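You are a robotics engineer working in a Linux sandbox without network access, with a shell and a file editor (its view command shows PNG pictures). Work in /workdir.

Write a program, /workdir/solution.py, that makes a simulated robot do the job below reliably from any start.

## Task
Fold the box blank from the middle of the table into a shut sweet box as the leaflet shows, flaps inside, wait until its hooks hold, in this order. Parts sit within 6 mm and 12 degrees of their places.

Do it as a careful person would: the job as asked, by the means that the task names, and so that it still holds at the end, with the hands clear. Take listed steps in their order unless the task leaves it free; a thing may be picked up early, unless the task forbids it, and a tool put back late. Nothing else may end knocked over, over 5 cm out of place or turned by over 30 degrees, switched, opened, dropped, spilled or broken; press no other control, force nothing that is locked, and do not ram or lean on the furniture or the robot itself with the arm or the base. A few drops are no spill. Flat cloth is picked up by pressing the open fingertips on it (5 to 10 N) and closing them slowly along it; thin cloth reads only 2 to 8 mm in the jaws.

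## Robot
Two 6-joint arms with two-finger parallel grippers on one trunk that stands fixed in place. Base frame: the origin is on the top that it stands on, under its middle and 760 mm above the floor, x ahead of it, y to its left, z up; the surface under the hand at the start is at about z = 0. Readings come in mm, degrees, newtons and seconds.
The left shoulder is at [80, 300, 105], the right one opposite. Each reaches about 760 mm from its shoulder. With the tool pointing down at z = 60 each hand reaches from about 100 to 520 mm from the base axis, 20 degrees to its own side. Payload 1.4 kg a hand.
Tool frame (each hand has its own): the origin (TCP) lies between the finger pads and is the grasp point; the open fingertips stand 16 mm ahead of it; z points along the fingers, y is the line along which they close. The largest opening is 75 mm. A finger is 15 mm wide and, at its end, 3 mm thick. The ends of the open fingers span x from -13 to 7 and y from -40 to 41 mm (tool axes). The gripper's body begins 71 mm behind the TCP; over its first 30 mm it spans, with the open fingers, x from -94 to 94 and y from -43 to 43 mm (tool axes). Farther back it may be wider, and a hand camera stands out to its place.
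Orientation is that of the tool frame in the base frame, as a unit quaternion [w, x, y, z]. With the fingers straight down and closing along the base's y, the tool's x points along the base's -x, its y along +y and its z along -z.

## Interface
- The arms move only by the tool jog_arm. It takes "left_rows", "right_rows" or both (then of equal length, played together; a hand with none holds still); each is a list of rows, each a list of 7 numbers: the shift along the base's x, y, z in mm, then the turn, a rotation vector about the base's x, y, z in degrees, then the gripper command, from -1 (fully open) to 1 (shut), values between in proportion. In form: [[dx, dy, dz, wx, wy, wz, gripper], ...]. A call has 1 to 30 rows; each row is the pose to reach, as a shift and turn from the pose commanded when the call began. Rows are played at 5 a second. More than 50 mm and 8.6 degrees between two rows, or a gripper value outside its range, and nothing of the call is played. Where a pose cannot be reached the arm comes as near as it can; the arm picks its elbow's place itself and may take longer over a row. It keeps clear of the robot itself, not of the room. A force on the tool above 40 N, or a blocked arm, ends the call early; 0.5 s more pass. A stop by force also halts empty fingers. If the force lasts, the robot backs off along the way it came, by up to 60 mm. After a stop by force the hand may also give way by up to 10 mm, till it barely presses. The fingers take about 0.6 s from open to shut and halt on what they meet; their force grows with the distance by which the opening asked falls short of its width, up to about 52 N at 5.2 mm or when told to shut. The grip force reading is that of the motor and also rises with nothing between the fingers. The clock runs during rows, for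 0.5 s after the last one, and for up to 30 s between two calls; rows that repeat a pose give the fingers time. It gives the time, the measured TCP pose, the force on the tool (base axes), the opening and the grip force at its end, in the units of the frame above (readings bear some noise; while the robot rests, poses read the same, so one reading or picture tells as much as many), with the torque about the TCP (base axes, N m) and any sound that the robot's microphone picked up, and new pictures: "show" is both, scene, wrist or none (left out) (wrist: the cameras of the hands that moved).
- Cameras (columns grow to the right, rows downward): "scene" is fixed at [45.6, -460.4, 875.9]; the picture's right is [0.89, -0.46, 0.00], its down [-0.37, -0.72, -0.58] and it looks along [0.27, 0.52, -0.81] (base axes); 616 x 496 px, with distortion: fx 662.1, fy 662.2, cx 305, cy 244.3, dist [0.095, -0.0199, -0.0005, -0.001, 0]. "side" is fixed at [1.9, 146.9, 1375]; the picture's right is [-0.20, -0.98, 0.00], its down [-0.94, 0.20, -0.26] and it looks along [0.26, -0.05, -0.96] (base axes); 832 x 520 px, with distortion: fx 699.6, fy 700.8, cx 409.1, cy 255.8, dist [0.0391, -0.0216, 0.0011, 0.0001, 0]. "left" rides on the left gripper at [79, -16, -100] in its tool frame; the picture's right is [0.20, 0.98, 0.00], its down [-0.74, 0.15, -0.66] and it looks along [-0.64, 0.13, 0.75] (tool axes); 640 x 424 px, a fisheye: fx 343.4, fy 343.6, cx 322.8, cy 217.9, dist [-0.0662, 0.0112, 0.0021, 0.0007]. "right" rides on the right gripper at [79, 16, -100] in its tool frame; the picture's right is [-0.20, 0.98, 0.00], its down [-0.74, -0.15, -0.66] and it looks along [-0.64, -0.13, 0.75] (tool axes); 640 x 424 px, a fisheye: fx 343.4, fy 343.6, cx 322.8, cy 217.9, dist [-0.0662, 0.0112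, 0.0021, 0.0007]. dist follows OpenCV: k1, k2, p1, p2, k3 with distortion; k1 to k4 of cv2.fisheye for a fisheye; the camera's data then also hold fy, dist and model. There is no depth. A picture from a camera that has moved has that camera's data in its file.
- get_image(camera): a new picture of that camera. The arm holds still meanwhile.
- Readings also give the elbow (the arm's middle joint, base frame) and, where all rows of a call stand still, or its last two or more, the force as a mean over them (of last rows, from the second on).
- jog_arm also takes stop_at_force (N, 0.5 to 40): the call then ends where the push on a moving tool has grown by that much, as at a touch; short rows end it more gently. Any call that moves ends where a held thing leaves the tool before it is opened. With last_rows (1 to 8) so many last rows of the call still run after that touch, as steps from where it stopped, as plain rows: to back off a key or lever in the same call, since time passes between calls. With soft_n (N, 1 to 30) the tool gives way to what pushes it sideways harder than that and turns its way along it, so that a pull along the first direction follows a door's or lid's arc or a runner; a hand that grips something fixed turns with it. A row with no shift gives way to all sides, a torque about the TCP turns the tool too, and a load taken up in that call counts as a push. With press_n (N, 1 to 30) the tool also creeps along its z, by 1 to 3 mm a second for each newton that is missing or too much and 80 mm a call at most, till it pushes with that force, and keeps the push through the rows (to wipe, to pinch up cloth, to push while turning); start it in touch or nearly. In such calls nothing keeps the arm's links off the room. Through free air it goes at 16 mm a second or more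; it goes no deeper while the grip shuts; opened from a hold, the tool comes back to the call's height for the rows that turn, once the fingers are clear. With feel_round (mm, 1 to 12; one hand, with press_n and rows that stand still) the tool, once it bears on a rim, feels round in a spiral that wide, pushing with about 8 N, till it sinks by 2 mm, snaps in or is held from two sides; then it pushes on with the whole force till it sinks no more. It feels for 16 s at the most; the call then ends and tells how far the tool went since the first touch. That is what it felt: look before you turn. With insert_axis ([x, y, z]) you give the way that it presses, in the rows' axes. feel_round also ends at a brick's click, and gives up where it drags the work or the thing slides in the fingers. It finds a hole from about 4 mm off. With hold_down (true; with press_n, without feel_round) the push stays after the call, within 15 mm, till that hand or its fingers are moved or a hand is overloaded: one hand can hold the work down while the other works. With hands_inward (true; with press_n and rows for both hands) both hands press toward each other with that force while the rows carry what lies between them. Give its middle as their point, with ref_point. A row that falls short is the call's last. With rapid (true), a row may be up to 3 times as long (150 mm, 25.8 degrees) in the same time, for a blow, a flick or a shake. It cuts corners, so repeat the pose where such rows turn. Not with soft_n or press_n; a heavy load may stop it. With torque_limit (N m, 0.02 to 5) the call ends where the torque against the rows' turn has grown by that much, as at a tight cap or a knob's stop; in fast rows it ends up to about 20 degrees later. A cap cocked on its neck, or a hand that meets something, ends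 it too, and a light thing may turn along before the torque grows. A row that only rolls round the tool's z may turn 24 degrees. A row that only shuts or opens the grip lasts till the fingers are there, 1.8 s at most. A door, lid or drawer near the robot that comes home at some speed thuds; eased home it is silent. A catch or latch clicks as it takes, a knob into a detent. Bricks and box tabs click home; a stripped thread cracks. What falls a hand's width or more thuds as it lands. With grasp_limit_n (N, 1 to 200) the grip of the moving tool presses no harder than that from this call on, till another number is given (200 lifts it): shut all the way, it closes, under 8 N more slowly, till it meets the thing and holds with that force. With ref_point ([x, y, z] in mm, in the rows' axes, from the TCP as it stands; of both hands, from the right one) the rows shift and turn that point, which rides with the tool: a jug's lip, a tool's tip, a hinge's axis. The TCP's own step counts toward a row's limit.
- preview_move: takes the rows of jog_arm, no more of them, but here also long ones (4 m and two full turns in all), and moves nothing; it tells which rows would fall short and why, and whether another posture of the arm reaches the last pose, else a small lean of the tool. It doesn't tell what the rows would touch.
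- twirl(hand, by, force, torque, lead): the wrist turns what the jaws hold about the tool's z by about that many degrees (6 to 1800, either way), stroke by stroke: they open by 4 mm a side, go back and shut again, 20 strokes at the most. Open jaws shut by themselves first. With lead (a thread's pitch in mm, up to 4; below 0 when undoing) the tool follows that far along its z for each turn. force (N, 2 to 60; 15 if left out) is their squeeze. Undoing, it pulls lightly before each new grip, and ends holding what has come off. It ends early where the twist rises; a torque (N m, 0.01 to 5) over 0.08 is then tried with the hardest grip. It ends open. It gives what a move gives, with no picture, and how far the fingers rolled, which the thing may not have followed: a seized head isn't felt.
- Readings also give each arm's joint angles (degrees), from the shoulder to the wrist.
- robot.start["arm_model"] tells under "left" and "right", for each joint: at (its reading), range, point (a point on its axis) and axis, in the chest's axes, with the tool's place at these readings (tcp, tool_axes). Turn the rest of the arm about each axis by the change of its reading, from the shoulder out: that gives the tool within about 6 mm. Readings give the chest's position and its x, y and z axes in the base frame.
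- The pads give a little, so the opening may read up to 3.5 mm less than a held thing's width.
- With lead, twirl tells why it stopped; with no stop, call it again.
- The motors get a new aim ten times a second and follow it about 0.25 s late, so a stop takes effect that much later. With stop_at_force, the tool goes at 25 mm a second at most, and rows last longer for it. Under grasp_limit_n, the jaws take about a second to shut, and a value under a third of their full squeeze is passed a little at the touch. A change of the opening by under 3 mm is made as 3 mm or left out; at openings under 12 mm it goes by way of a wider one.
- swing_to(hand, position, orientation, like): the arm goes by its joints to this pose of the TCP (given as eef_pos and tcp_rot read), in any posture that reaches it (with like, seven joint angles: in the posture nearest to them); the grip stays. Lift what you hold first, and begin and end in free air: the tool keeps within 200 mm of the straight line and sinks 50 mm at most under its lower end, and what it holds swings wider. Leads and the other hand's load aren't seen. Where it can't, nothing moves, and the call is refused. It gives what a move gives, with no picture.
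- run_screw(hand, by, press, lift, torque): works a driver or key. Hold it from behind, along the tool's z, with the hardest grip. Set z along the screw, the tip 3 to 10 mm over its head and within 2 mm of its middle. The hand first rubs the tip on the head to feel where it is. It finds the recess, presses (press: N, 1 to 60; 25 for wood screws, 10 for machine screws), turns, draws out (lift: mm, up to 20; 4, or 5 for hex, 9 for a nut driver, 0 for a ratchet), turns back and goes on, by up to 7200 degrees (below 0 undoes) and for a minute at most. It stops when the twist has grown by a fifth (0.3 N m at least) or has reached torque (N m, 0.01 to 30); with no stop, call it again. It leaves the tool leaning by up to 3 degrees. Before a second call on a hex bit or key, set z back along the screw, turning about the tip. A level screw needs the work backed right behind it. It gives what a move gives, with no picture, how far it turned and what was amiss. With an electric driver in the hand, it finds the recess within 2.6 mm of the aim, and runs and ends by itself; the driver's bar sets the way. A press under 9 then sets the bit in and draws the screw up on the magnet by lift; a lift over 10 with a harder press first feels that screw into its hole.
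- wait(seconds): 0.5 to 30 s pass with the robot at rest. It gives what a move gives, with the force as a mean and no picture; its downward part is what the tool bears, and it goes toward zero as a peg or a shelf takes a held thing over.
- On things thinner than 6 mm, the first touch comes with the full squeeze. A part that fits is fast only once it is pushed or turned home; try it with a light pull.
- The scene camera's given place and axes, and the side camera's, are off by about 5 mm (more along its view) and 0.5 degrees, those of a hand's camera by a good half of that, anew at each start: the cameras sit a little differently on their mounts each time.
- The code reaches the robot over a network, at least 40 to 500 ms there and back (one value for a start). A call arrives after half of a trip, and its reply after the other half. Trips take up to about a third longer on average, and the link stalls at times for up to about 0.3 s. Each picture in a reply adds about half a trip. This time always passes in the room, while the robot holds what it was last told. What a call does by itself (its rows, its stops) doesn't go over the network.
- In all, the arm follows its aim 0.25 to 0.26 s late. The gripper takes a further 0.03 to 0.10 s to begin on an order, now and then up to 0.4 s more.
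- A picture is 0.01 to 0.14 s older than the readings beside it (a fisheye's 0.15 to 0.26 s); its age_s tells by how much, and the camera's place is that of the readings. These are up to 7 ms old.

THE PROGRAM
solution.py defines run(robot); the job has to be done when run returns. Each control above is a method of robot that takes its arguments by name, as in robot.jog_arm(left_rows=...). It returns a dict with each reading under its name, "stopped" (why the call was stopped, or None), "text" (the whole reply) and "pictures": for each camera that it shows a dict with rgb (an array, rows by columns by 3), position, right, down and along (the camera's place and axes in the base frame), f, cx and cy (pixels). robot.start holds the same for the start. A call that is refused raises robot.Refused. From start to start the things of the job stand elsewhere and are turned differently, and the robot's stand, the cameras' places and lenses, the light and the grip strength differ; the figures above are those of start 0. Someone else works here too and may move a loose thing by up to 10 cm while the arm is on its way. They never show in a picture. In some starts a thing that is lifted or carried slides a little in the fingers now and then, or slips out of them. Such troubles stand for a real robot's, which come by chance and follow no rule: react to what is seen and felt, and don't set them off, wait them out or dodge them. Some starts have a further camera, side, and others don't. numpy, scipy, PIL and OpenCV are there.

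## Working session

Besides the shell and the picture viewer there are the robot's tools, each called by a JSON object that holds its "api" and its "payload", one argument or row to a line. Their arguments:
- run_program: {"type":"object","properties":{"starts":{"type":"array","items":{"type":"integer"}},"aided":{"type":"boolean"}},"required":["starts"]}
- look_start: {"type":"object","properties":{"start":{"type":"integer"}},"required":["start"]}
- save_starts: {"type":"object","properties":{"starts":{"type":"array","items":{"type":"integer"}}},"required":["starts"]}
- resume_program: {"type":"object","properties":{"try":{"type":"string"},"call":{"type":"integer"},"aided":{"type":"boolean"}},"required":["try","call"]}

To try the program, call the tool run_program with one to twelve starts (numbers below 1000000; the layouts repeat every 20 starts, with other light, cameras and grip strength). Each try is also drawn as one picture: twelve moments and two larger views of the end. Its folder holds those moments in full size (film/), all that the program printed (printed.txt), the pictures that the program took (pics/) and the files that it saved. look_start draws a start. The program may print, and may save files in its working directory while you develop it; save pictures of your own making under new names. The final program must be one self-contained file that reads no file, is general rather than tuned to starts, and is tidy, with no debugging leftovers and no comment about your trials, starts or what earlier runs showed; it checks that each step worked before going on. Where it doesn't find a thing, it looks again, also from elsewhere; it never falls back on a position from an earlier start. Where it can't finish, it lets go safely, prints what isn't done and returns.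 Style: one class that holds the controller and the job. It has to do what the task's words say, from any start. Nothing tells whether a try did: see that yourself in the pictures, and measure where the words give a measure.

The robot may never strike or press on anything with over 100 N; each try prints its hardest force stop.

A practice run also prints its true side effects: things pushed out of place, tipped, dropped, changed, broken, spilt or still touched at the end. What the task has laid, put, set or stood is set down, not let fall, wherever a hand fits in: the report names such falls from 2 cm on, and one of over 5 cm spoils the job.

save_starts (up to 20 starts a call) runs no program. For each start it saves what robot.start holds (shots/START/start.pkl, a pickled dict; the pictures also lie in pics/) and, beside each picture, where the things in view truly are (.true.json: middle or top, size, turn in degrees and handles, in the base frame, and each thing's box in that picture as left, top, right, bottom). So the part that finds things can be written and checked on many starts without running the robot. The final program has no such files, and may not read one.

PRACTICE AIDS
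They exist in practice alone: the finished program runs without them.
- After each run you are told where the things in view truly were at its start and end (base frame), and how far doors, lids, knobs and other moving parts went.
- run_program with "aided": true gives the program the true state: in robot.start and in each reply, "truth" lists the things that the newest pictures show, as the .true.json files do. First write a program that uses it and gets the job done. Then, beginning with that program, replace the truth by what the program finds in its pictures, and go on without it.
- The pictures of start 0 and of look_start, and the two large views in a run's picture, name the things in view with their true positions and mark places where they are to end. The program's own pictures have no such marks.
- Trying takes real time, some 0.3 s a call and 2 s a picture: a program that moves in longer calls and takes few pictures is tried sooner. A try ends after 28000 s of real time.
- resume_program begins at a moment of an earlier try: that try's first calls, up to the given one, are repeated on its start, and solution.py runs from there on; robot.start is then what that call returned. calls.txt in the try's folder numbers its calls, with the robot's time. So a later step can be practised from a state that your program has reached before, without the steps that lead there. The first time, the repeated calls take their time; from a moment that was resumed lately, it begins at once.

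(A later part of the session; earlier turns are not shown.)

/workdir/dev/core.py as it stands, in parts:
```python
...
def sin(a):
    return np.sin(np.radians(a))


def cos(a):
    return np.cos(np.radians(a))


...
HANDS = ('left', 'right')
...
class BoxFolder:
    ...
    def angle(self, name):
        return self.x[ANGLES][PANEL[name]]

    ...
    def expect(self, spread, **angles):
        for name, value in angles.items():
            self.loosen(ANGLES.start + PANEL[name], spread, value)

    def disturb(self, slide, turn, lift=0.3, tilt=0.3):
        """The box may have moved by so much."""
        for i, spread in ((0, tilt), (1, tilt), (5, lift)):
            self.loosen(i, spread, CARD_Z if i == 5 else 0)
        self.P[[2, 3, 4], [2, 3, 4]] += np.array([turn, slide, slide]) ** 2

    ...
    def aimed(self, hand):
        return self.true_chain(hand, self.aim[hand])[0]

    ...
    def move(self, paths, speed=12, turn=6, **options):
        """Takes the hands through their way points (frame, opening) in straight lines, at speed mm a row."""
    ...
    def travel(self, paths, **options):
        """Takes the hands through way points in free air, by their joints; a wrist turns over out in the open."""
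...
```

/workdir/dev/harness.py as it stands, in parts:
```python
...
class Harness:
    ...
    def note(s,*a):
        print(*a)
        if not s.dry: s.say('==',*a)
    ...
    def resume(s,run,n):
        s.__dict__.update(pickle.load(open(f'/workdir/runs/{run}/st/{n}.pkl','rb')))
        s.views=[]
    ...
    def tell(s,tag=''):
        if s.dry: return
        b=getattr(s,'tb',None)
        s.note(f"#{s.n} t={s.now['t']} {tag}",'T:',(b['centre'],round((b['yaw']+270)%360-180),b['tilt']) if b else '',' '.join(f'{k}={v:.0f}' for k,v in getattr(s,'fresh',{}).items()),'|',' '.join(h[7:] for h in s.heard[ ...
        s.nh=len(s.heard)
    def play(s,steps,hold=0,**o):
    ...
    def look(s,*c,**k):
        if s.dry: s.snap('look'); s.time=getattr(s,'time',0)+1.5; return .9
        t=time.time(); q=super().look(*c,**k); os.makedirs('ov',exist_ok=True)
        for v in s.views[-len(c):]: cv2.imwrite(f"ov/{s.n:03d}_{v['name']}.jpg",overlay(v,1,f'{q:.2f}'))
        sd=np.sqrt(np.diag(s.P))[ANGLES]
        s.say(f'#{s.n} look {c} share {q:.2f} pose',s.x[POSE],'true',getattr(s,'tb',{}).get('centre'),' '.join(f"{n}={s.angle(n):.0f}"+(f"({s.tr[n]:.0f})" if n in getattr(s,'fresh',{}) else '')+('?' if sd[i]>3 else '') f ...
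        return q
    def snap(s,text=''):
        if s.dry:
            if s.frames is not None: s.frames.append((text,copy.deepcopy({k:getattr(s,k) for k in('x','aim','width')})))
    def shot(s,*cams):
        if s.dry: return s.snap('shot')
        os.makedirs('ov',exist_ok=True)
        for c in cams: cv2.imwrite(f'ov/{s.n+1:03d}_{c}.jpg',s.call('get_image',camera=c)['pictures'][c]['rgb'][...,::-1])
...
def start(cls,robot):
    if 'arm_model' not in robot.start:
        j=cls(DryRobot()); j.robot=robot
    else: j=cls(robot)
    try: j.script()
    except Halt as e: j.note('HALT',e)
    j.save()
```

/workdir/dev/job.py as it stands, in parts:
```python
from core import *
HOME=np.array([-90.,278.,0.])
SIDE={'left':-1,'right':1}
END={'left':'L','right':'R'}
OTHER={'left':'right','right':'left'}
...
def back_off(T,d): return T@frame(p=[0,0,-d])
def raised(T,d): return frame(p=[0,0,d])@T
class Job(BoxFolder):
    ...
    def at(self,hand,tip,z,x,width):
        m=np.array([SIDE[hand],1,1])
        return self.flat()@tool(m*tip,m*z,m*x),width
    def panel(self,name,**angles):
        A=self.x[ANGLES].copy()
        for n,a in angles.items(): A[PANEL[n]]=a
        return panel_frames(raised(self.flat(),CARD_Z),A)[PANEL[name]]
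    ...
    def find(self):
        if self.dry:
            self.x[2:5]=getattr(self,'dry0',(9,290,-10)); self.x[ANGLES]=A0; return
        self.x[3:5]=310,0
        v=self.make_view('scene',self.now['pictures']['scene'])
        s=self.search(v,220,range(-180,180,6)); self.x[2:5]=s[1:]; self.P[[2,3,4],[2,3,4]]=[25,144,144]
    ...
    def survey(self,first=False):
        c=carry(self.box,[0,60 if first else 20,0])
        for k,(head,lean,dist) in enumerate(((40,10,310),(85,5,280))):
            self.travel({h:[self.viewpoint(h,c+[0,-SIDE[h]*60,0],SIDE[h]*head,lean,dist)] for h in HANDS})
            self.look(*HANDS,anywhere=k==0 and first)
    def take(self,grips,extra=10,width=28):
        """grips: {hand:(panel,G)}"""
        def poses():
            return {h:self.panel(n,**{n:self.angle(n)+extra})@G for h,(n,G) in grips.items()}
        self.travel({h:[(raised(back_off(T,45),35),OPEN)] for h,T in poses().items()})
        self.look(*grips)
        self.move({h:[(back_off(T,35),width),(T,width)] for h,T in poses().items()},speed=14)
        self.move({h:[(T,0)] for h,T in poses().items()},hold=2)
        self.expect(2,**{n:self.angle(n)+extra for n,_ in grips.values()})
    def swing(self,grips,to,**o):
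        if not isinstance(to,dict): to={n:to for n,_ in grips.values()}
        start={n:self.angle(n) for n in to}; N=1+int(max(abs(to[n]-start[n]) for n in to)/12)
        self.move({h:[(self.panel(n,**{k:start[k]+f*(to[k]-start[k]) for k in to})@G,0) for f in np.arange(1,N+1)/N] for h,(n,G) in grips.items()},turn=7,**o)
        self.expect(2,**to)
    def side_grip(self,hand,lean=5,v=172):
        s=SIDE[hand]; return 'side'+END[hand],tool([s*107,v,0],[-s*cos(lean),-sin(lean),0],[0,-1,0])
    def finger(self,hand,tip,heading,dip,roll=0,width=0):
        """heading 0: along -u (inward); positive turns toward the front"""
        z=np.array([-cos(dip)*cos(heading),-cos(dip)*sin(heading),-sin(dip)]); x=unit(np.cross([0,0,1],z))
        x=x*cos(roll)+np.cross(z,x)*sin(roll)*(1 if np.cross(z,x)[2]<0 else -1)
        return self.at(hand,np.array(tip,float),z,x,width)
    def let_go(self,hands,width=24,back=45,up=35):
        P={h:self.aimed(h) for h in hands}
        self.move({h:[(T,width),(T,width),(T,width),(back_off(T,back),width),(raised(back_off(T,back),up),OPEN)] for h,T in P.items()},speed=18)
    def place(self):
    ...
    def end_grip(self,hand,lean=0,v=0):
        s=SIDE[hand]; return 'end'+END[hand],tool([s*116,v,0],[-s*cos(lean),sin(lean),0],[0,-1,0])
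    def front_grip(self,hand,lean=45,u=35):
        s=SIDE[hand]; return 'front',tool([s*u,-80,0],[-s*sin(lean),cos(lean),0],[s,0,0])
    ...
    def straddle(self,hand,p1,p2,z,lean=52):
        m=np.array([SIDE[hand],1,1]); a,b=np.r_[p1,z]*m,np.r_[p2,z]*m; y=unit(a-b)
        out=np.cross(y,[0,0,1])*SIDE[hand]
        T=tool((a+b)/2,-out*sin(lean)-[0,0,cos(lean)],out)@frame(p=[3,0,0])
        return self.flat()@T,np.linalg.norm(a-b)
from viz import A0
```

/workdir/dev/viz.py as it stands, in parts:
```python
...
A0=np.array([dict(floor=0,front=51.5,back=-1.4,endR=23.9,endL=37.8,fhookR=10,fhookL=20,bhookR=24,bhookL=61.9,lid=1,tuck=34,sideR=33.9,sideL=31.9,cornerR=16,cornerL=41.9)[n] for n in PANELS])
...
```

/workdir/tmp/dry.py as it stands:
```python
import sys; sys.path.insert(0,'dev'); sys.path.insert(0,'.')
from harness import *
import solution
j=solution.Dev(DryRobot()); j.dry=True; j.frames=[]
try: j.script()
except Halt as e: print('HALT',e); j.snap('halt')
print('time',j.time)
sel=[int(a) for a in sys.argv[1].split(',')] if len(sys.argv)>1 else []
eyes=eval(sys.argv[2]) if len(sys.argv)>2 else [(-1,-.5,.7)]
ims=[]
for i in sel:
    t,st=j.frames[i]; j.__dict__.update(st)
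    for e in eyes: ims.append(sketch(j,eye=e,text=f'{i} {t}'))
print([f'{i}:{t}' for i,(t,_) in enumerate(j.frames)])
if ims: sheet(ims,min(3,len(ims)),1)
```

```bash
cd /workdir; python - <<'E'
s=open('dev/job.py').read()
s=s.replace("def take(self,grips,extra=10,width=28):","def take(self,grips,extra=10,width=28,shut=0):").replace("self.move({h:[(T,0)] for h,T in poses().items()},hold=2)","self.move({h:[(T,shut)] for h,T in poses().items()},hold=2)")
s=s.replace("HOME=np.array([-90.,278.,0.])","HOME=np.array([-90.,268.,0.])")
s=s.replace("from viz import A0",'''    def fold_walls(s):
        g={'left':s.end_grip('left',38,-22),'right':s.end_grip('right')}
        s.take(g,11); s.swing(g,91); s.tell('ends up')
        r={'right':g['right']}; s.swing(r,52); s.let_go(['right']); s.disturb(2,1,1,1); s.expect(6,endR=45)
        r={'right':s.front_grip('right')}
        s.take(r,8,24); s.swing(r,91); s.tell('front up'); s.swing(r,55); s.let_go(['right']); s.disturb(2,1,1,1); s.expect(6,front=50,endR=42,fhookR=5)
        s.take({'right':s.side_grip('right',-20,150)},11,shut=4); s.tell('side'); a=s.angle('sideR')
        s.move({'right':[(s.panel('sideR',back=88*f,sideR=a+(22-a)*f,lid=-4*f)@s.side_grip('right',-20+40*f,150)[1],4) for f in np.linspace(0,1,9)[1:]]},turn=7)
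        s.expect(2,back=88,sideR=22,lid=-4); s.tell('forked')
        r={'right':s.side_grip('right',20,150)}; s.move({'right':[(s.aimed('right'),0)]},hold=2); s.swing(r,dict(back=91,lid=-9)); s.tell('back up')
    def first_hook(s):
        h='left'; P=lambda v,z,w,lean=52,u=89.5:s.at(h,np.array([u,v,z]),np.array([0,sin(lean),-cos(lean)]),np.array([0,-1.,0]),w)
        s.move({h:[(s.aimed(h),12),P(-15,30,64,45,93),P(35,25,64,u=93)]},speed=8)
        s.move({h:[P(35,25,0)]},speed=4,hold=2); s.tell('shut')
        s.let_go(['right'],back=35,up=20); s.move({h:[P(35,25,20),P(-5,80,20)]},speed=8)
        s.disturb(3,2); s.expect(3,back=90,endL=90,bhookL=89); s.expect(6,lid=-5,bhookR=3,sideR=27,endR=40)
        s.look(*HANDS); s.tell('hook 1')
    def front_hook(s,h):
        e=END[h]; S=lambda *a,**k:s.straddle(h,*a,**k); g={OTHER[h]:s.front_grip(OTHER[h])}; a0=s.angle('end'+e)
        s.travel({h:[S([145,2],[160,-68],70)]})
        s.take(g,8 if s.angle('front')<80 else 0,24); s.swing(g,90); s.disturb(2,1,1,1); s.expect(8,**{'fhook'+e:5 if a0<80 else s.angle('fhook'+e)})
        s.look(h); s.tell('front held')
        s.move({h:[S([137,2],[152,-68],21)]})
        s.move({h:[S([89+49*cos(a)+2,2],[104+49*cos(a)+2,-68],1+49*sin(a)-15) for a in (45,60,75,90)]},speed=6); s.tell('end up'); s.expect(3,**{'end'+e:90})
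        s.move({h:[S([90,2],p2,34) for p2 in ([103,-55],[100,-45],[96,-35],[91,-25],[87,-22])]},speed=3); s.tell('wiped')
        s.move({h:[S([100,2],[100,-22],34),S([140,2],[150,-40],60)]},speed=6); s.expect(3,**{'fhook'+e:90}); s.disturb(2,1,1,1); s.look(h); s.tell('off')
    def back_hook(s,h):
        F=lambda a,d=22,z=14,off=0:s.finger(h,[90.3+d*cos(a)+off*sin(a),54-d*sin(a)+7+off*cos(a),z],10,30)
        T,_=F(0,off=8)
        s.travel({h:[(raised(back_off(T,45),20),0)]}); s.look(h)
        s.move({h:[(back_off(T,35),0),(T,0)]})
        s.move({h:[F(a) for a in (0,20,40,60,75,90)]+[F(90,off=-4)]},speed=4); s.tell('back wiped'); s.snap('wiped')
        s.move({h:[F(90,off=10),(raised(back_off(F(90,off=10)[0],40),20),0)]},speed=8); s.expect(3,**{'bhook'+END[h]:90}); s.disturb(2,1,1,1); s.look(h); s.tell('off')
from viz import A0''')
open('dev/job.py','w').write(s)
s=open('dev/harness.py').read()
a=s.index("        b=getattr(s,'tb',None)"); b=s.index("        s.nh=len(s.heard)")
s=s[:a]+'''        b=getattr(s,'tb',None); old=s.__dict__.setdefault('told',{}); new={k:v for k,v in getattr(s,'fresh',{}).items() if abs(v-old.get(k,999))>=2}; old.update(new)
        s.note(f"#{s.n} t={s.now['t']:.0f} {tag}",'%d %d %d y%d t%d'%(*b['centre'],round((b['yaw']+270)%360-180),b['tilt']) if b else '',' '.join(f'{k}={v:.0f}' for k,v in new.items()),' '.join(h[7:] for h in s.heard[getattr(s,'nh',0):] if 'thud' not in h))
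'''+s[b:]
open('dev/harness.py','w').write(s)
E
cat > solution.py <<'E'
import sys; sys.path.insert(0,'/workdir/dev')
from harness import *
from job import *
class Dev(Harness,Job):
    def script(s):
        s.dry0=(-90,270,0)
        s.find()
        if not s.dry: s.survey(True); s.place()
        s.survey(); s.fold_walls(); s.first_hook(); s.front_hook('left'); s.let_go(['right']); s.front_hook('right'); s.back_hook('right')
        s.let_go(['left']); s.tell('end')
def run(robot): start(Dev,robot)
E
python tmp/dry.py | cut -c1-200 | sed 's/ [lr]\.\(f\|rack\)\/\(endL\|front\)=-\?[0-5]\b//g' | tail -n +8
```

```text
  let_go:60 r rows 8 margin 35 r.f/endR=12
  take:41 r rows 16 margin 21
  take:43 r rows 6 margin 13
  take:44 r rows 1 margin 13 r.rack/front=7
  swing:49 r rows 6 margin 16
  swing:49 r rows 8 margin 11 l.f/fhookL=4
  let_go:60 r rows 8 margin 10 r.f/table=11 r.f/front=12
  take:41 r rows 16 margin 21
  take:43 r rows 7 margin 50 r.f/table=1 r.f/sideR=7 r.w5/FAR=12
  take:44 r rows 1 margin 52 r.f/sideR=-0 r.f/table=10 r.w5/FAR=12
  fold_walls:111 r rows 16 margin 28 r.f/sideR=-0
  fold_walls:113 r rows 1 margin 28 r.f/sideR=-0 r.f/cornerR=6 r.rack/cornerR=7
  swing:49 r rows 1 margin 29 r.f/sideR=-1 r.f/cornerR=5 r.rack/cornerR=7
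  first_hook:116 l rows 12 margin 32 r.f/sideR=-0 l.f/endL=6 r.f/cornerR=6 l.f/sideL=7 r.rack/cornerR=7 l.rack/cornerL=10 l.rack/sideL=11 l.f/cornerL=12
  first_hook:117 l rows 8 margin 32 l.f/bhookL=-2 r.f/sideR=-0 l.f/sideL=5 r.f/cornerR=6 r.rack/cornerR=7 l.rack/cornerL=10 l.rack/sideL=11
  let_go:60 r rows 7 margin 29 r.f/cornerR=6 l.f/bhookL=6 l.rack/cornerL=10 l.f/sideL=10 l.rack/sideL=11 r.f/sideR=12
  first_hook:118 l rows 11 margin 33 l.f/bhookL=1 l.f/cornerL=3 l.rack/cornerL=8 l.f/sideL=9 l.rack/sideL=11
  front_hook:123 l rows 20 margin 23 l.cam/PILE=2 l.f/cornerL=3 l.f/sideL=4 l.rack/cornerL=8 l.rack/sideL=10 l.f/PILE=12
  take:41 r rows 7 margin 20 l.cam/PILE=2
  take:43 r rows 6 margin 12 l.cam/PILE=2 r.f/table=12
  take:44 r rows 1 margin 12 l.cam/PILE=2 r.rack/front=7
  swing:49 r rows 6 margin 15 l.cam/PILE=2
  front_hook:126 l rows 5 margin 24 l.cam/PILE=-32 l.stalk/PILE=-29 l.rack/PILE=5 l.cam/table=8
  front_hook:127 l rows 11 margin 29 l.cam/PILE=-32 l.stalk/PILE=-29 l.cam/table=8 l.f/sideL=9 l.f/cornerL=9 l.rack/cornerL=11
  front_hook:128 l rows 11 margin 26 l.cam/PILE=-32 l.stalk/PILE=-20 l.rack/cornerL=-5 l.f/fhookL=-2 l.rack/sideL=5 l.f/sideL=8
  front_hook:129 l rows 11 margin 23 l.cam/PILE=-27 l.stalk/PILE=-17 l.rack/cornerL=-2 l.rack/sideL=7 l.f/cornerL=9
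  let_go:60 r rows 8 margin 31 l.cam/PILE=-8 l.stalk/PILE=6 r.f/front=12 r.rack/front=12
  front_hook:123 r rows 4 margin 23 l.cam/PILE=-8 l.stalk/PILE=6
  take:41 l rows 4 margin 34 l.cam/PILE=7 l.rack/cornerL=8 l.f/cornerL=11
  take:43 l rows 7 margin 31 l.f/front=12
  take:44 l rows 1 margin 31
  swing:49 l rows 1 margin 31
  front_hook:126 r rows 5 margin 24 r.cam/table=8 r.f/endR=10
  front_hook:127 r rows 11 margin 29 r.f/endR=-2 r.cam/table=8 r.rack/sideR=10
  front_hook:128 r rows 11 margin 26 r.f/endR=-1 r.f/fhookR=-1 r.rack/cornerR=6 r.rack/sideR=7 r.f/front=11
  front_hook:129 r rows 11 margin 23 r.f/endR=5 r.rack/cornerR=7 r.rack/sideR=9
  back_hook:133 r rows 12 margin 23 r.w5/FAR=-11
  back_hook:134 r rows 6 margin 25 r.w5/FAR=-10 r.f/bhookR=7
  back_hook:135 r rows 14 margin 28 r.f/bhookR=-5 r.f/endR=-1 r.w5/FAR=-0 r.f/back=3 r.rack/bhookR=5 r.rack/sideR=8 r.f/floor=9
  back_hook:136 r rows 9 margin 28 r.f/bhookR=-4 r.f/endR=3 r.f/back=7 r.rack/bhookR=11 r.f/floor=12
  let_go:60 l rows 8 margin 31 l.f/front=12
time 137.79999999999998
['0:look', '1:look', '2:look', '3:look', '4:look', '5:look', '6:look', '7:look', '8:look', '9:look', '10:look', '11:look', '12:look', '13:wiped', '14:look']
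```

```bash
cd /workdir; python - <<'E'
s=open('dev/job.py').read()
s=s.replace("54-d*sin(a)+7+off*cos(a),z],10,30)","54-d*sin(a)+7+off*cos(a),z],0,30)")
s=s.replace("s.move({h:[S([90,2],p2,34) for p2 in ([103,-55],[100,-45],[96,-35],[91,-25],[87,-22])]},speed=3)","s.move({h:[S([90,-6],p2,34) for p2 in ([102,-55],[99,-45],[95,-36],[91,-30],[87,-27])]},speed=3)")
s=s.replace("[S([100,2],[100,-22],34),S([140,2],[150,-40],60)]","[S([100,-6],[100,-27],34),S([140,-6],[150,-45],60)]")
s=s.replace("S([145,2],[160,-68],70)","S([145,-4],[160,-68],70)").replace("S([137,2],[152,-68],21)","S([137,-4],[152,-68],21)").replace("S([89+49*cos(a)+2,2]","S([89+49*cos(a)+2,-4]")
s=s.replace("s.move({h:[P(35,25,20),P(-5,80,20)]},speed=8)","s.move({h:[P(35,25,20),P(-45,88,20)]},speed=12)")
open('dev/job.py','w').write(s)
E
python tmp/dry.py | cut -c1-200 | sed 's/ [lr]\.\(f\|rack\)\/\(endL\|front\)=-\?[0-5]\b//g; s/ [lr]\.[a-z]*\/PILE=-\?[0-9]*//g' | tail -n +24 | grep =
```

```text
  first_hook:118 l rows 10 margin 33 l.f/bhookL=-1 l.f/sideL=6 l.f/endL=9 l.rack/endL=9 l.rack/cornerL=10 l.rack/sideL=11 l.f/cornerL=12
  front_hook:123 l rows 37 margin 18 l.f/cornerL=-6 l.f/tuck=-5 l.f/sideL=-4 l.f/lid=-2 l.rack/cornerL=-2 l.rack/tuck=8
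  take:43 r rows 6 margin 12 r.f/table=12
  take:44 r rows 1 margin 12 r.rack/front=7
  front_hook:126 l rows 5 margin 22 l.cam/table=8
  front_hook:127 l rows 11 margin 27 l.cam/table=8
  front_hook:128 l rows 11 margin 24 l.f/fhookL=-2 l.rack/cornerL=-1 l.rack/sideL=9 l.f/front=10
  front_hook:129 l rows 11 margin 22 l.rack/cornerL=2 l.f/fhookL=7
  let_go:60 r rows 8 margin 31 r.f/front=12 r.rack/front=12
  take:43 l rows 7 margin 31 l.f/front=12
  front_hook:126 r rows 5 margin 22 r.cam/table=8 r.f/endR=11
  front_hook:127 r rows 11 margin 28 r.f/endR=-1 r.cam/table=8
  front_hook:128 r rows 11 margin 24 r.f/fhookR=-1 r.f/endR=-1 r.f/front=10 r.rack/cornerR=11 r.rack/sideR=11
  front_hook:129 r rows 11 margin 22 r.f/endR=5
  back_hook:134 r rows 6 margin 28 r.f/bhookR=9
  back_hook:135 r rows 13 margin 28 r.f/bhookR=-4 r.f/endR=-1 r.f/back=5 r.rack/bhookR=6 r.rack/sideR=8 r.f/sideR=9 r.f/floor=10
  back_hook:136 r rows 9 margin 28 r.f/bhookR=-3 r.f/endR=3 r.f/back=9
  let_go:60 l rows 8 margin 31 l.f/front=12
```

{"api": "run_program", "payload": {
  "starts": [0],
  "aided": true
}}

```text
start 0: the program ran to its end; ended at 231 s after 113 calls; force stops 0; side effects: none; picture: runs/017_start0/film.png
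truly, at the start (base frame, mm): box blank middle [290.0, -10.0, 1.0], turned -81.0 degrees; far front hook tab middle [426.0, 342.0, 26.0], turned to 20.0 degrees (shut 90.0, open 0.0); far lid corner tab middle [359.0, 224.0, 14.0], turned to 16.0 degrees (shut 90.0, open 0.0); far front hook tab middle [355.0, 400.0, 12.0], turned to -0.0 degrees (shut 90.0, open 0.0); far end wall middle [478.0, 396.0, 25.0], turned to 22.0 degrees (shut 90.0, open 0.0); front wall middle [342.0, 408.0, 20.0], turned to 13.0 degrees (shut 90.0, open 0.0); near lid corner tab middle [343.0, 399.0, 3.0], turned to 0.0 degrees (shut 90.0, open 0.0); near lid corner tab middle [334.0, 395.0, 2.0], turned to 0.0 degrees (shut 90.0, open 0.0); near lid corner tab middle [337.0, 410.0, 4.0], turned to 0.0 degrees (shut 90.0, open 0.0); mobile phone middle [311.0, -378.0, 5.0], turned -93.0 degrees; far lid side flap middle [367.0, 161.0, 11.0], turned to 33.9 degrees (shut 90.0, open 0.0); near lid corner tab middle [300.0, 392.0, 1.0], turned to 0.0 degrees (shut 90.0, open 0.0); tuck flap middle [256.0, 210.0, 9.0], turned to 34.0 degrees (shut 90.0, open 0.0); box blank middle [392.0, 468.0, 16.0], turned -130.0 degrees; near lid side flap middle [603.0, -261.0, 139.0], turned to 88.7 degrees (shut 90.0, open 0.0); front wall middle [322.0, 462.0, 14.0], turned to -0.0 degrees (shut 90.0, open 0.0)
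truly, at the end (base frame, mm): box blank middle [273.0, 30.0, 1.0], turned -178.0 degrees; far end wall middle [276.0, -79.0, 16.0], turned to 37.7 degrees (shut 90.0, open 0.0); front wall middle [201.0, 27.0, 18.0], turned to 44.9 degrees (shut 90.0, open 0.0); far back hook tab middle [353.0, -74.0, 7.0], turned to 21.3 degrees (shut 90.0, open 0.0); near front hook tab middle [203.0, 135.0, 20.0], turned to 16.0 degrees (shut 90.0, open 0.0); near end wall middle [269.0, 134.0, 20.0], turned to 52.5 degrees (shut 90.0, open 0.0); far front hook tab middle [207.0, -80.0, 17.0], turned to 1.4 degrees (shut 90.0, open 0.0); far lid side flap middle [431.0, -68.0, 19.0], turned to 29.5 degrees (shut 90.0, open 0.0); near back hook tab middle [346.0, 133.0, 15.0], turned to 55.4 degrees (shut 90.0, open 0.0); back wall middle [352.0, 32.0, 1.0], turned to -0.2 degrees (shut 90.0, open 0.0); far lid corner tab middle [495.0, -66.0, 35.0], turned to 15.3 degrees (shut 90.0, open 0.0); lid middle [429.0, 35.0, 10.0], turned to 10.8 degrees (shut 90.0, open 0.0); mobile phone middle [311.0, -378.0, 5.0], turned -93.0 degrees; near lid side flap middle [425.0, 138.0, 19.0], turned to 27.3 degrees (shut 90.0, open 0.0); far lid side flap middle [558.0, -111.0, 137.0], turned to 88.7 degrees (shut 90.0, open 0.0); tuck flap middle [493.0, 37.0, 30.0], turned to 27.4 degrees (shut 90.0, open 0.0)
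truly, parts that move: far front hook tab turns from 90 (shut) to 0 (open) degrees: 20 at the start, 20 to 20 on the way, 20 at the end; far lid corner tab turns from 90 (shut) to 0 (open) degrees: 16 at the start, 15.3 to 16 on the way, 15.3 at the end; far front hook tab turns from 90 (shut) to 0 (open) degrees: -0 at the start, -0 to -0 on the way, -0 at the end; far end wall turns from 90 (shut) to 0 (open) degrees: 22 at the start, 22 to 89.9 on the way, 37.7 at the end; front wall turns from 90 (shut) to 0 (open) degrees: 13 at the start, 13 to 13 on the way, 13 at the end; near lid corner tab turns from 90 (shut) to 0 (open) degrees: 0 at the start, 0 to 0 on the way, 0 at the end; near lid corner tab turns from 90 (shut) to 0 (open) degrees: 0 at the start, 0 to 0 on the way, 0 at the end; near lid corner tab turns from 90 (shut) to 0 (open) degrees: 0 at the start, 0 to 0 on the way, 0 at the end
place right 9 18 [-1. -0.  0.] [-0.  1.  0.]
#20 t=43 placed 244 -23 1 y-44 t0 front=51 fhookL=18 fhookR=10 cornerL=42 endL=38 sideL=32 endR=24 back=0 bhookL=62 tuck=34 
place right 8 9 [0.9 0.4 0. ] [-0.4  0.9  0. ]
#33 t=68 placed 272 -3 1 y-90 t0 bhookR=24 
#48 t=93 ends up 273 -2 2 y-90 t0 endR=90 endL=92 sideR=33 lid=-0 cornerR=16 
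#56 t=109 front up 273 -2 1 y-90 t0 front=90 fhookR=2 endR=41 
#63 t=124 side 272 -2 1 y-90 t0 sideR=37 front=54 bhookL=59 tuck=31 
#64 t=128 forked 272 -2 1 y-90 t0 sideR=32 back=2 lid=15 
#66 t=130 back up 272 -2 1 y-90 t0 endR=39 
#68 t=147 shut 275 -2 1 y-90 t0 back=-0 sideL=29 
#73 t=154 hook 1 267 -14 1 y-84 t0 endL=55 
#82 t=172 front held 270 -14 1 y-85 t0 front=89 endL=52 fhookL=3 
#84 t=177 end up 270 -14 1 y-85 t0 endL=76 lid=13 
#85 t=180 wiped 279 -18 1 y-87 t0 fhookL=19 endL=78 bhookL=57 tuck=29 
#88 t=185 off 275 -14 2 y-86 t1  
#98 t=199 front held 281 -16 1 y-84 t0 fhookL=16 front=45 endL=54 
#100 t=204 end up 285 27 1 y-88 t0 front=43 
#101 t=207 wiped 285 31 1 y-88 t0 bhookR=22 
#104 t=212 off 285 31 1 y-88 t0 sideR=30 
#109 t=223 back wiped 285 31 1 y-88 t0  
#112 t=227 off 285 31 1 y-88 t0 lid=11 
#113 t=230 end 273 30 1 y-88 t0 front=45
```

```bash
cd /workdir; grep -v '^==' runs/017_start0/full.txt | sed -n '/^#58/,/^#69/p' | cut -c1-250 | head -40; ls runs/017_start0/film runs/017_start0/ov | tr '\n' ' '
```

```text
#58 t=114.1 let_go:60 | r at [ 67.1 -87.5  82.5] err [ 0.3 -0.6  0.2] [-0.   0.3  0.1] F [-0.1  0.4 -3. ] w 74.9
      T: [272.0, -2.0, 1.0] endL=91 fhookL=17 fhookR=2 front=54 bhookL=60 endR=41 back=0 sideL=30 bhookR=23 lid=-0 cornerL=41 sideR=32 tuck=32
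#59 t=118.1 take:41 | r at [134.6 133.8  75.3] err [ 1.7 -0.6 -1.3] [ 0.  -0.2  0.2] F [-0.7 -4.4 -0.6] w 74.9
      T: [272.0, -2.0, 1.0] endL=91 fhookL=17 sideR=32 front=54 bhookR=23 bhookL=60 cornerR=16 back=0 endR=41 lid=-0 sideL=30 tuck=32 fhookR=2
#61 look ('right',) share 0.92 pose [ -0.1  -0.  -89.1 268.2  -1.1   1.3] true [272.0, -2.0, 1.0] front=50(54)? back=-1(0) lid=1(-0) tuck=28(31) endR=42(41)? fhookR=5(2)? bhookR=22(23) sideR=31(32) cornerR=17(16) endL=91(91) fhookL=20(17) bhookL=59(5
#62 t=122.2 take:43 | r at [102.6 149.4  11.9] err [ 0.8 -0.6 -0.7] [ 0.  -0.2  0.1] F [ 0.7 -2.8  0.9] w 27.6
      T: [272.0, -2.0, 1.0] sideR=32 endL=91 fhookL=17 bhookR=23 cornerR=16 front=54 bhookL=59 lid=-0 back=0 tuck=31 endR=41 sideL=30 fhookR=2 cornerL=41
#63 t=123.8 take:44 | r at [102.2 150.8  13. ] err [0.4 0.9 0.4] [ 0.2 -0.1  0.2] F [ 0.6 -0.9  1.2] w 4.9
      T: [272.0, -2.0, 1.0] sideR=37 endL=92 fhookL=17 bhookR=23 cornerR=16 front=54 bhookL=59 lid=-0 back=0 tuck=31 endR=41 sideL=30 fhookR=2
#64 t=127.8 fold_walls:111 | r at [106.1  52.7  96.4] err [ 0.3 -0.4  0.2] [-0.   0.4  0. ] F [1.8 4.2 0.3] w 4.7
      T: [272.0, -2.0, 1.0] endL=91 fhookL=17 front=53 endR=39 bhookR=23 bhookL=59 sideR=32 fhookR=2 back=2 cornerR=16 sideL=30 lid=15 tuck=31 cornerL=41
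#65 t=129.3 fold_walls:113 | r at [106.2  52.5  96.2] err [ 0.5 -0.7  0.1] [0.3 0.3 0.2] F [0.3 3.  0.2] w 0.0
      T: [272.0, -2.0, 1.0] endL=91 fhookL=17 front=53 endR=39 bhookR=23 bhookL=59 sideR=32 fhookR=2 back=2 cornerR=16 sideL=30 lid=15 tuck=31 cornerL=41
#66 t=130.3 swing:49 | r at [106.5  52.4  95.8] err [ 0.8  0.3 -0.5] [0.3 0.  0.1] F [-0.1 -2.3 -1.6] w 0.0
      T: [272.0, -2.0, 1.0] endL=91 fhookL=17 front=53 endR=39 bhookR=23 bhookL=59 sideR=32 fhookR=2 back=2 cornerR=16 sideL=30 lid=15 tuck=31 cornerL=41
    > heard: thud
#67 t=133.7 first_hook:116 | l at [-93.   34.   24.7] err [-0.  -1.   0.9] [ 0.1 -0.2 -0.2] F [ 1.  -0.4  1.4] w 64.2
      T: [273.0, -5.0, 2.0] endL=55 bhookL=59 fhookL=17 endR=39 bhookR=23 back=2 sideL=30 front=53 fhookR=2 sideR=32 lid=15 cornerR=16 cornerL=41 tuck=31
    > heard: thud
#68 t=147.3 first_hook:117 | l at [-87.9  36.5  26.1] err [1.6 1.5 2.3] [ 0.6 -0.5 -0. ] F [-2.5  0.2  1.6] w 0.8
      T: [275.0, -2.0, 1.0] endL=90 bhookL=58 fhookL=17 endR=39 bhookR=22 back=-0 front=52 sideL=29 sideR=32 fhookR=2 lid=14 cornerR=16 cornerL=41 tuck=30
#69 t=149.7 let_go:60 | r at [136.3  41.  128.7] err [ 0.  -0.6 -1.1] [-0.1  0.   0. ] F [-0.5 -0.2 -2.1] w 74.9
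runs/017_start0/film: 00_0s.png 01_20s.png 02_43s.png 03_57s.png 04_73s.png 05_88s.png 06_107s.png 07_122s.png 08_160s.png 09_180s.png 10_216s.png 11_231s.png  runs/017_start0/ov: 004_left.jpg 004_right.jpg 008_left.jpg 008_right.jpg 012_right.jpg 020_right.jpg 025_right.jpg 033_right.jpg 037_left.jpg 037_right.jpg 041_left.jpg 041_right.jpg 045_left.jpg 045_right.jpg 053_right.jpg 061_right.jpg 073_left.jpg 073_right.jpg 077_right.jpg 082_left.jpg 088_left.jpg 093_left.jpg 098_right.jpg 104_right.jpg 107_right.jpg 112_right.jpg 
```

```bash
cd /workdir; sed -n 66,71p runs/017_start0/calls.txt | cut -c1-300
cat > solution.py <<'E'
import sys; sys.path.insert(0,'/workdir/dev')
from harness import *
from job import *
class Dev(Harness,Job):
    def script(s):
        s.resume('017_start0',63); a=s.angle('sideR')
        for f in np.linspace(0,1,9)[1:6]:
            s.move({'right':[(s.panel('sideR',back=88*f,sideR=a+(22-a)*f,lid=-4*f)@s.side_grip('right',-20+40*f,150)[1],4)]},turn=7); s.tell(f); s.shot('right')
def run(robot): start(Dev,robot)
E
```

```text
66 130.3 s jog_arm
67 133.7 s jog_arm
68 147.3 s jog_arm
69 149.7 s jog_arm
70 152.7 s jog_arm
71 154.0 s wait
```

{"api": "resume_program", "payload": {
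  "try": "runs/017_start0",
  "call": 63,
  "aided": true
}}

```text
start 0: the program ran to its end; ended at 133 s after 10 calls; force stops 0; side effects: blank end b is still touched; picture: runs/018_start0/film.png
truly, at the start (base frame, mm): box blank middle [290.0, -10.0, 1.0], turned -81.0 degrees; far front hook tab middle [426.0, 342.0, 26.0], turned to 20.0 degrees (shut 90.0, open 0.0); far lid corner tab middle [359.0, 224.0, 14.0], turned to 16.0 degrees (shut 90.0, open 0.0); far front hook tab middle [355.0, 400.0, 12.0], turned to -0.0 degrees (shut 90.0, open 0.0); far end wall middle [478.0, 396.0, 25.0], turned to 22.0 degrees (shut 90.0, open 0.0); front wall middle [342.0, 408.0, 20.0], turned to 13.0 degrees (shut 90.0, open 0.0); near lid corner tab middle [343.0, 399.0, 3.0], turned to 0.0 degrees (shut 90.0, open 0.0); near lid corner tab middle [334.0, 395.0, 2.0], turned to 0.0 degrees (shut 90.0, open 0.0); near lid corner tab middle [337.0, 410.0, 4.0], turned to 0.0 degrees (shut 90.0, open 0.0); mobile phone middle [311.0, -378.0, 5.0], turned -93.0 degrees; far lid side flap middle [367.0, 161.0, 11.0], turned to 33.9 degrees (shut 90.0, open 0.0); near lid corner tab middle [300.0, 392.0, 1.0], turned to 0.0 degrees (shut 90.0, open 0.0); tuck flap middle [256.0, 210.0, 9.0], turned to 34.0 degrees (shut 90.0, open 0.0); box blank middle [392.0, 468.0, 16.0], turned -130.0 degrees; near lid side flap middle [603.0, -261.0, 139.0], turned to 88.7 degrees (shut 90.0, open 0.0); front wall middle [322.0, 462.0, 14.0], turned to -0.0 degrees (shut 90.0, open 0.0)
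truly, at the end (base frame, mm): box blank middle [272.0, -2.0, 1.0], turned -180.0 degrees; near end wall middle [272.0, 87.0, 26.0], turned to 91.2 degrees (shut 90.0, open 0.0); near front hook tab middle [209.0, 105.0, 23.0], turned to 17.0 degrees (shut 90.0, open 0.0); far back hook tab middle [350.0, -108.0, 8.0], turned to 22.6 degrees (shut 90.0, open 0.0); far lid side flap middle [427.0, -103.0, 21.0], turned to 34.0 degrees (shut 90.0, open 0.0); front wall middle [204.0, -2.0, 21.0], turned to 53.2 degrees (shut 90.0, open 0.0); near back hook tab middle [349.0, 98.0, 16.0], turned to 58.7 degrees (shut 90.0, open 0.0); far end wall middle [273.0, -110.0, 17.0], turned to 39.2 degrees (shut 90.0, open 0.0); far lid corner tab middle [490.0, -104.0, 37.0], turned to 15.6 degrees (shut 90.0, open 0.0); back wall middle [351.0, -1.0, 1.0], turned to -0.1 degrees (shut 90.0, open 0.0); lid middle [428.0, -1.0, 11.0], turned to 12.2 degrees (shut 90.0, open 0.0); far front hook tab middle [206.0, -110.0, 20.0], turned to 1.5 degrees (shut 90.0, open 0.0); tuck flap middle [491.0, -1.0, 33.0], turned to 30.7 degrees (shut 90.0, open 0.0); near lid side flap middle [427.0, 101.0, 20.0], turned to 29.7 degrees (shut 90.0, open 0.0); far lid side flap middle [558.0, -111.0, 137.0], turned to 88.7 degrees (shut 90.0, open 0.0); far lid side flap middle [579.0, -99.0, 84.0], turned to 88.7 degrees (shut 90.0, open 0.0)
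truly, parts that move: far front hook tab turns from 90 (shut) to 0 (open) degrees: 20 at the start, 20 to 20 on the way, 20 at the end; far lid corner tab turns from 90 (shut) to 0 (open) degrees: 16 at the start, 15.6 to 16 on the way, 15.6 at the end; far front hook tab turns from 90 (shut) to 0 (open) degrees: -0 at the start, -0 to -0 on the way, -0 at the end; far end wall turns from 90 (shut) to 0 (open) degrees: 22 at the start, 22 to 89.9 on the way, 39.2 at the end; front wall turns from 90 (shut) to 0 (open) degrees: 13 at the start, 13 to 13 on the way, 13 at the end; near lid corner tab turns from 90 (shut) to 0 (open) degrees: 0 at the start, 0 to 0 on the way, 0 at the end; near lid corner tab turns from 90 (shut) to 0 (open) degrees: 0 at the start, 0 to 0 on the way, 0 at the end; near lid corner tab turns from 90 (shut) to 0 (open) degrees: 0 at the start, 0 to 0 on the way, 0 at the end
#64 t=125 0.125 272 -2 8 y-90 t5 endL=96 
#66 t=127 0.25 273 -2 8 y-90 t4 sideR=34 lid=13 back=5 
#68 t=129 0.375 273 -1 14 y-90 t8 endL=100 
#70 t=130 0.5 273 0 19 y-90 t12 endL=103 back=9 
#72 t=132 0.625 272 -2 1 y-90 t0 endL=91 endR=39 back=-0
```

```bash
cd /workdir; python - <<'E'
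s=open('dev/job.py').read()
a=s.index("        s.take({'right':s.side_grip('right',-20,150)}"); b=s.index("    def first_hook")
s=s[:a]+'''        s.raise_lid()
    def raise_lid(s):
        r={'right':s.side_grip('right',-18,150)}
        s.take(r,11); s.tell('side'); s.swing(r,dict(back=45,sideR=35)); s.tell('half')
        s.regrip()
    def regrip(s):
        r={'right':s.side_grip('right',20,150)}; T=s.panel('sideR')@r['right'][1]
        s.move({'right':[(s.aimed('right'),4)]},hold=1); s.move({'right':[(T,4)]},turn=7); s.tell('forked'); s.move({'right':[(T,0)]},hold=2)
        s.swing(r,dict(back=92,sideR=22,lid=-9)); s.tell('back up')
        s.move({'right':[(raised(s.aimed('right'),-4),0)]}); s.tell('pressed')
'''+s[b:]
s=s.replace("s.move({h:[P(35,25,20),P(-45,88,20)]},speed=12)","s.move({h:[P(35,25,20),P(-10,62,20),P(-35,80,20,u=140)]},speed=12)")
s=s.replace("s.move({h:[(s.aimed(h),12),P(-15,30,64,45,93),P(35,25,64,u=93)]},speed=8)","s.move({h:[(s.aimed(h),12),P(-15,30,64,45,93),P(35,25,64,u=93)]},speed=8); s.tell('open')").replace("s.move({h:[P(35,25,0)]},speed=4,hold=2)","s.move({h:[P(35,25,0)]},speed=12,hold=2)")
open('dev/job.py','w').write(s)
E
cat > solution.py <<'E'
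import sys; sys.path.insert(0,'/workdir/dev')
from harness import *
from job import *
class Dev(Harness,Job):
    def script(s):
        s.resume('017_start0',58); s.disturb(2,1,1,1); s.expect(6,front=50,endR=42,fhookR=5); s.raise_lid()
        s.first_hook(); s.front_hook('left'); s.let_go(['right']); s.front_hook('right'); s.back_hook('right')
        s.let_go(['left']); s.tell('end')
def run(robot): start(Dev,robot)
E
python tmp/dry.py | cut -c1-200 | sed 's/ [lr]\.\(f\|rack\)\/\(endL\|front\)=-\?[0-5]\b//g; s/ [lr]\.[a-z]*\/PILE=-\?[0-9]*//g' | head -18
```

```text
  take:41 r rows 16 margin 21
  take:43 r rows 7 margin 43 r.f/table=1 r.w5/FAR=4 r.f/sideR=7
  take:44 r rows 2 margin 46 r.f/sideR=-0 r.w5/FAR=4 r.f/table=6
  swing:49 r rows 8 margin 17 r.f/sideR=1
  regrip:117 r rows 1 margin 17 r.f/sideR=2
  regrip:117 r rows 6 margin 23 r.f/sideR=2 r.rack/cornerR=6 r.f/cornerR=6
  regrip:117 r rows 1 margin 39 r.f/sideR=-0 r.rack/cornerR=6 r.f/cornerR=6
  swing:49 r rows 8 margin 29 r.f/sideR=2
  regrip:119 r rows 1 margin 28 r.f/sideR=-0 r.f/cornerR=7 r.rack/cornerR=7
  first_hook:122 l rows 12 margin 33 r.f/sideR=-0 l.f/sideL=6 l.f/endL=6 r.f/cornerR=7 r.rack/cornerR=7 l.rack/sideL=10 l.rack/cornerL=10 l.f/cornerL=11
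  first_hook:123 l rows 3 margin 34 r.f/sideR=-0 l.f/sideL=5 l.f/bhookL=6 r.f/cornerR=7 r.rack/cornerR=7 l.rack/sideL=10 l.rack/cornerL=10
  let_go:60 r rows 7 margin 28 l.f/bhookL=7 r.f/cornerR=7 l.f/sideL=9 l.rack/sideL=10 l.rack/cornerL=10 l.f/cornerL=11 r.f/sideR=12
  first_hook:124 l rows 11 margin 34 l.f/bhookL=-0 l.f/cornerL=6 l.f/sideL=6 l.f/endL=7 l.rack/endL=8 l.rack/sideL=10 l.rack/cornerL=10
  front_hook:129 l rows 35 margin 18 l.f/cornerL=-5 l.f/tuck=-4 l.f/sideL=-2 l.rack/cornerL=-0 l.rack/tuck=-0 l.f/lid=5
  take:41 r rows 7 margin 20
  take:43 r rows 6 margin 12 r.f/table=12
  take:44 r rows 1 margin 12 r.rack/front=7
  swing:49 r rows 6 margin 15
```

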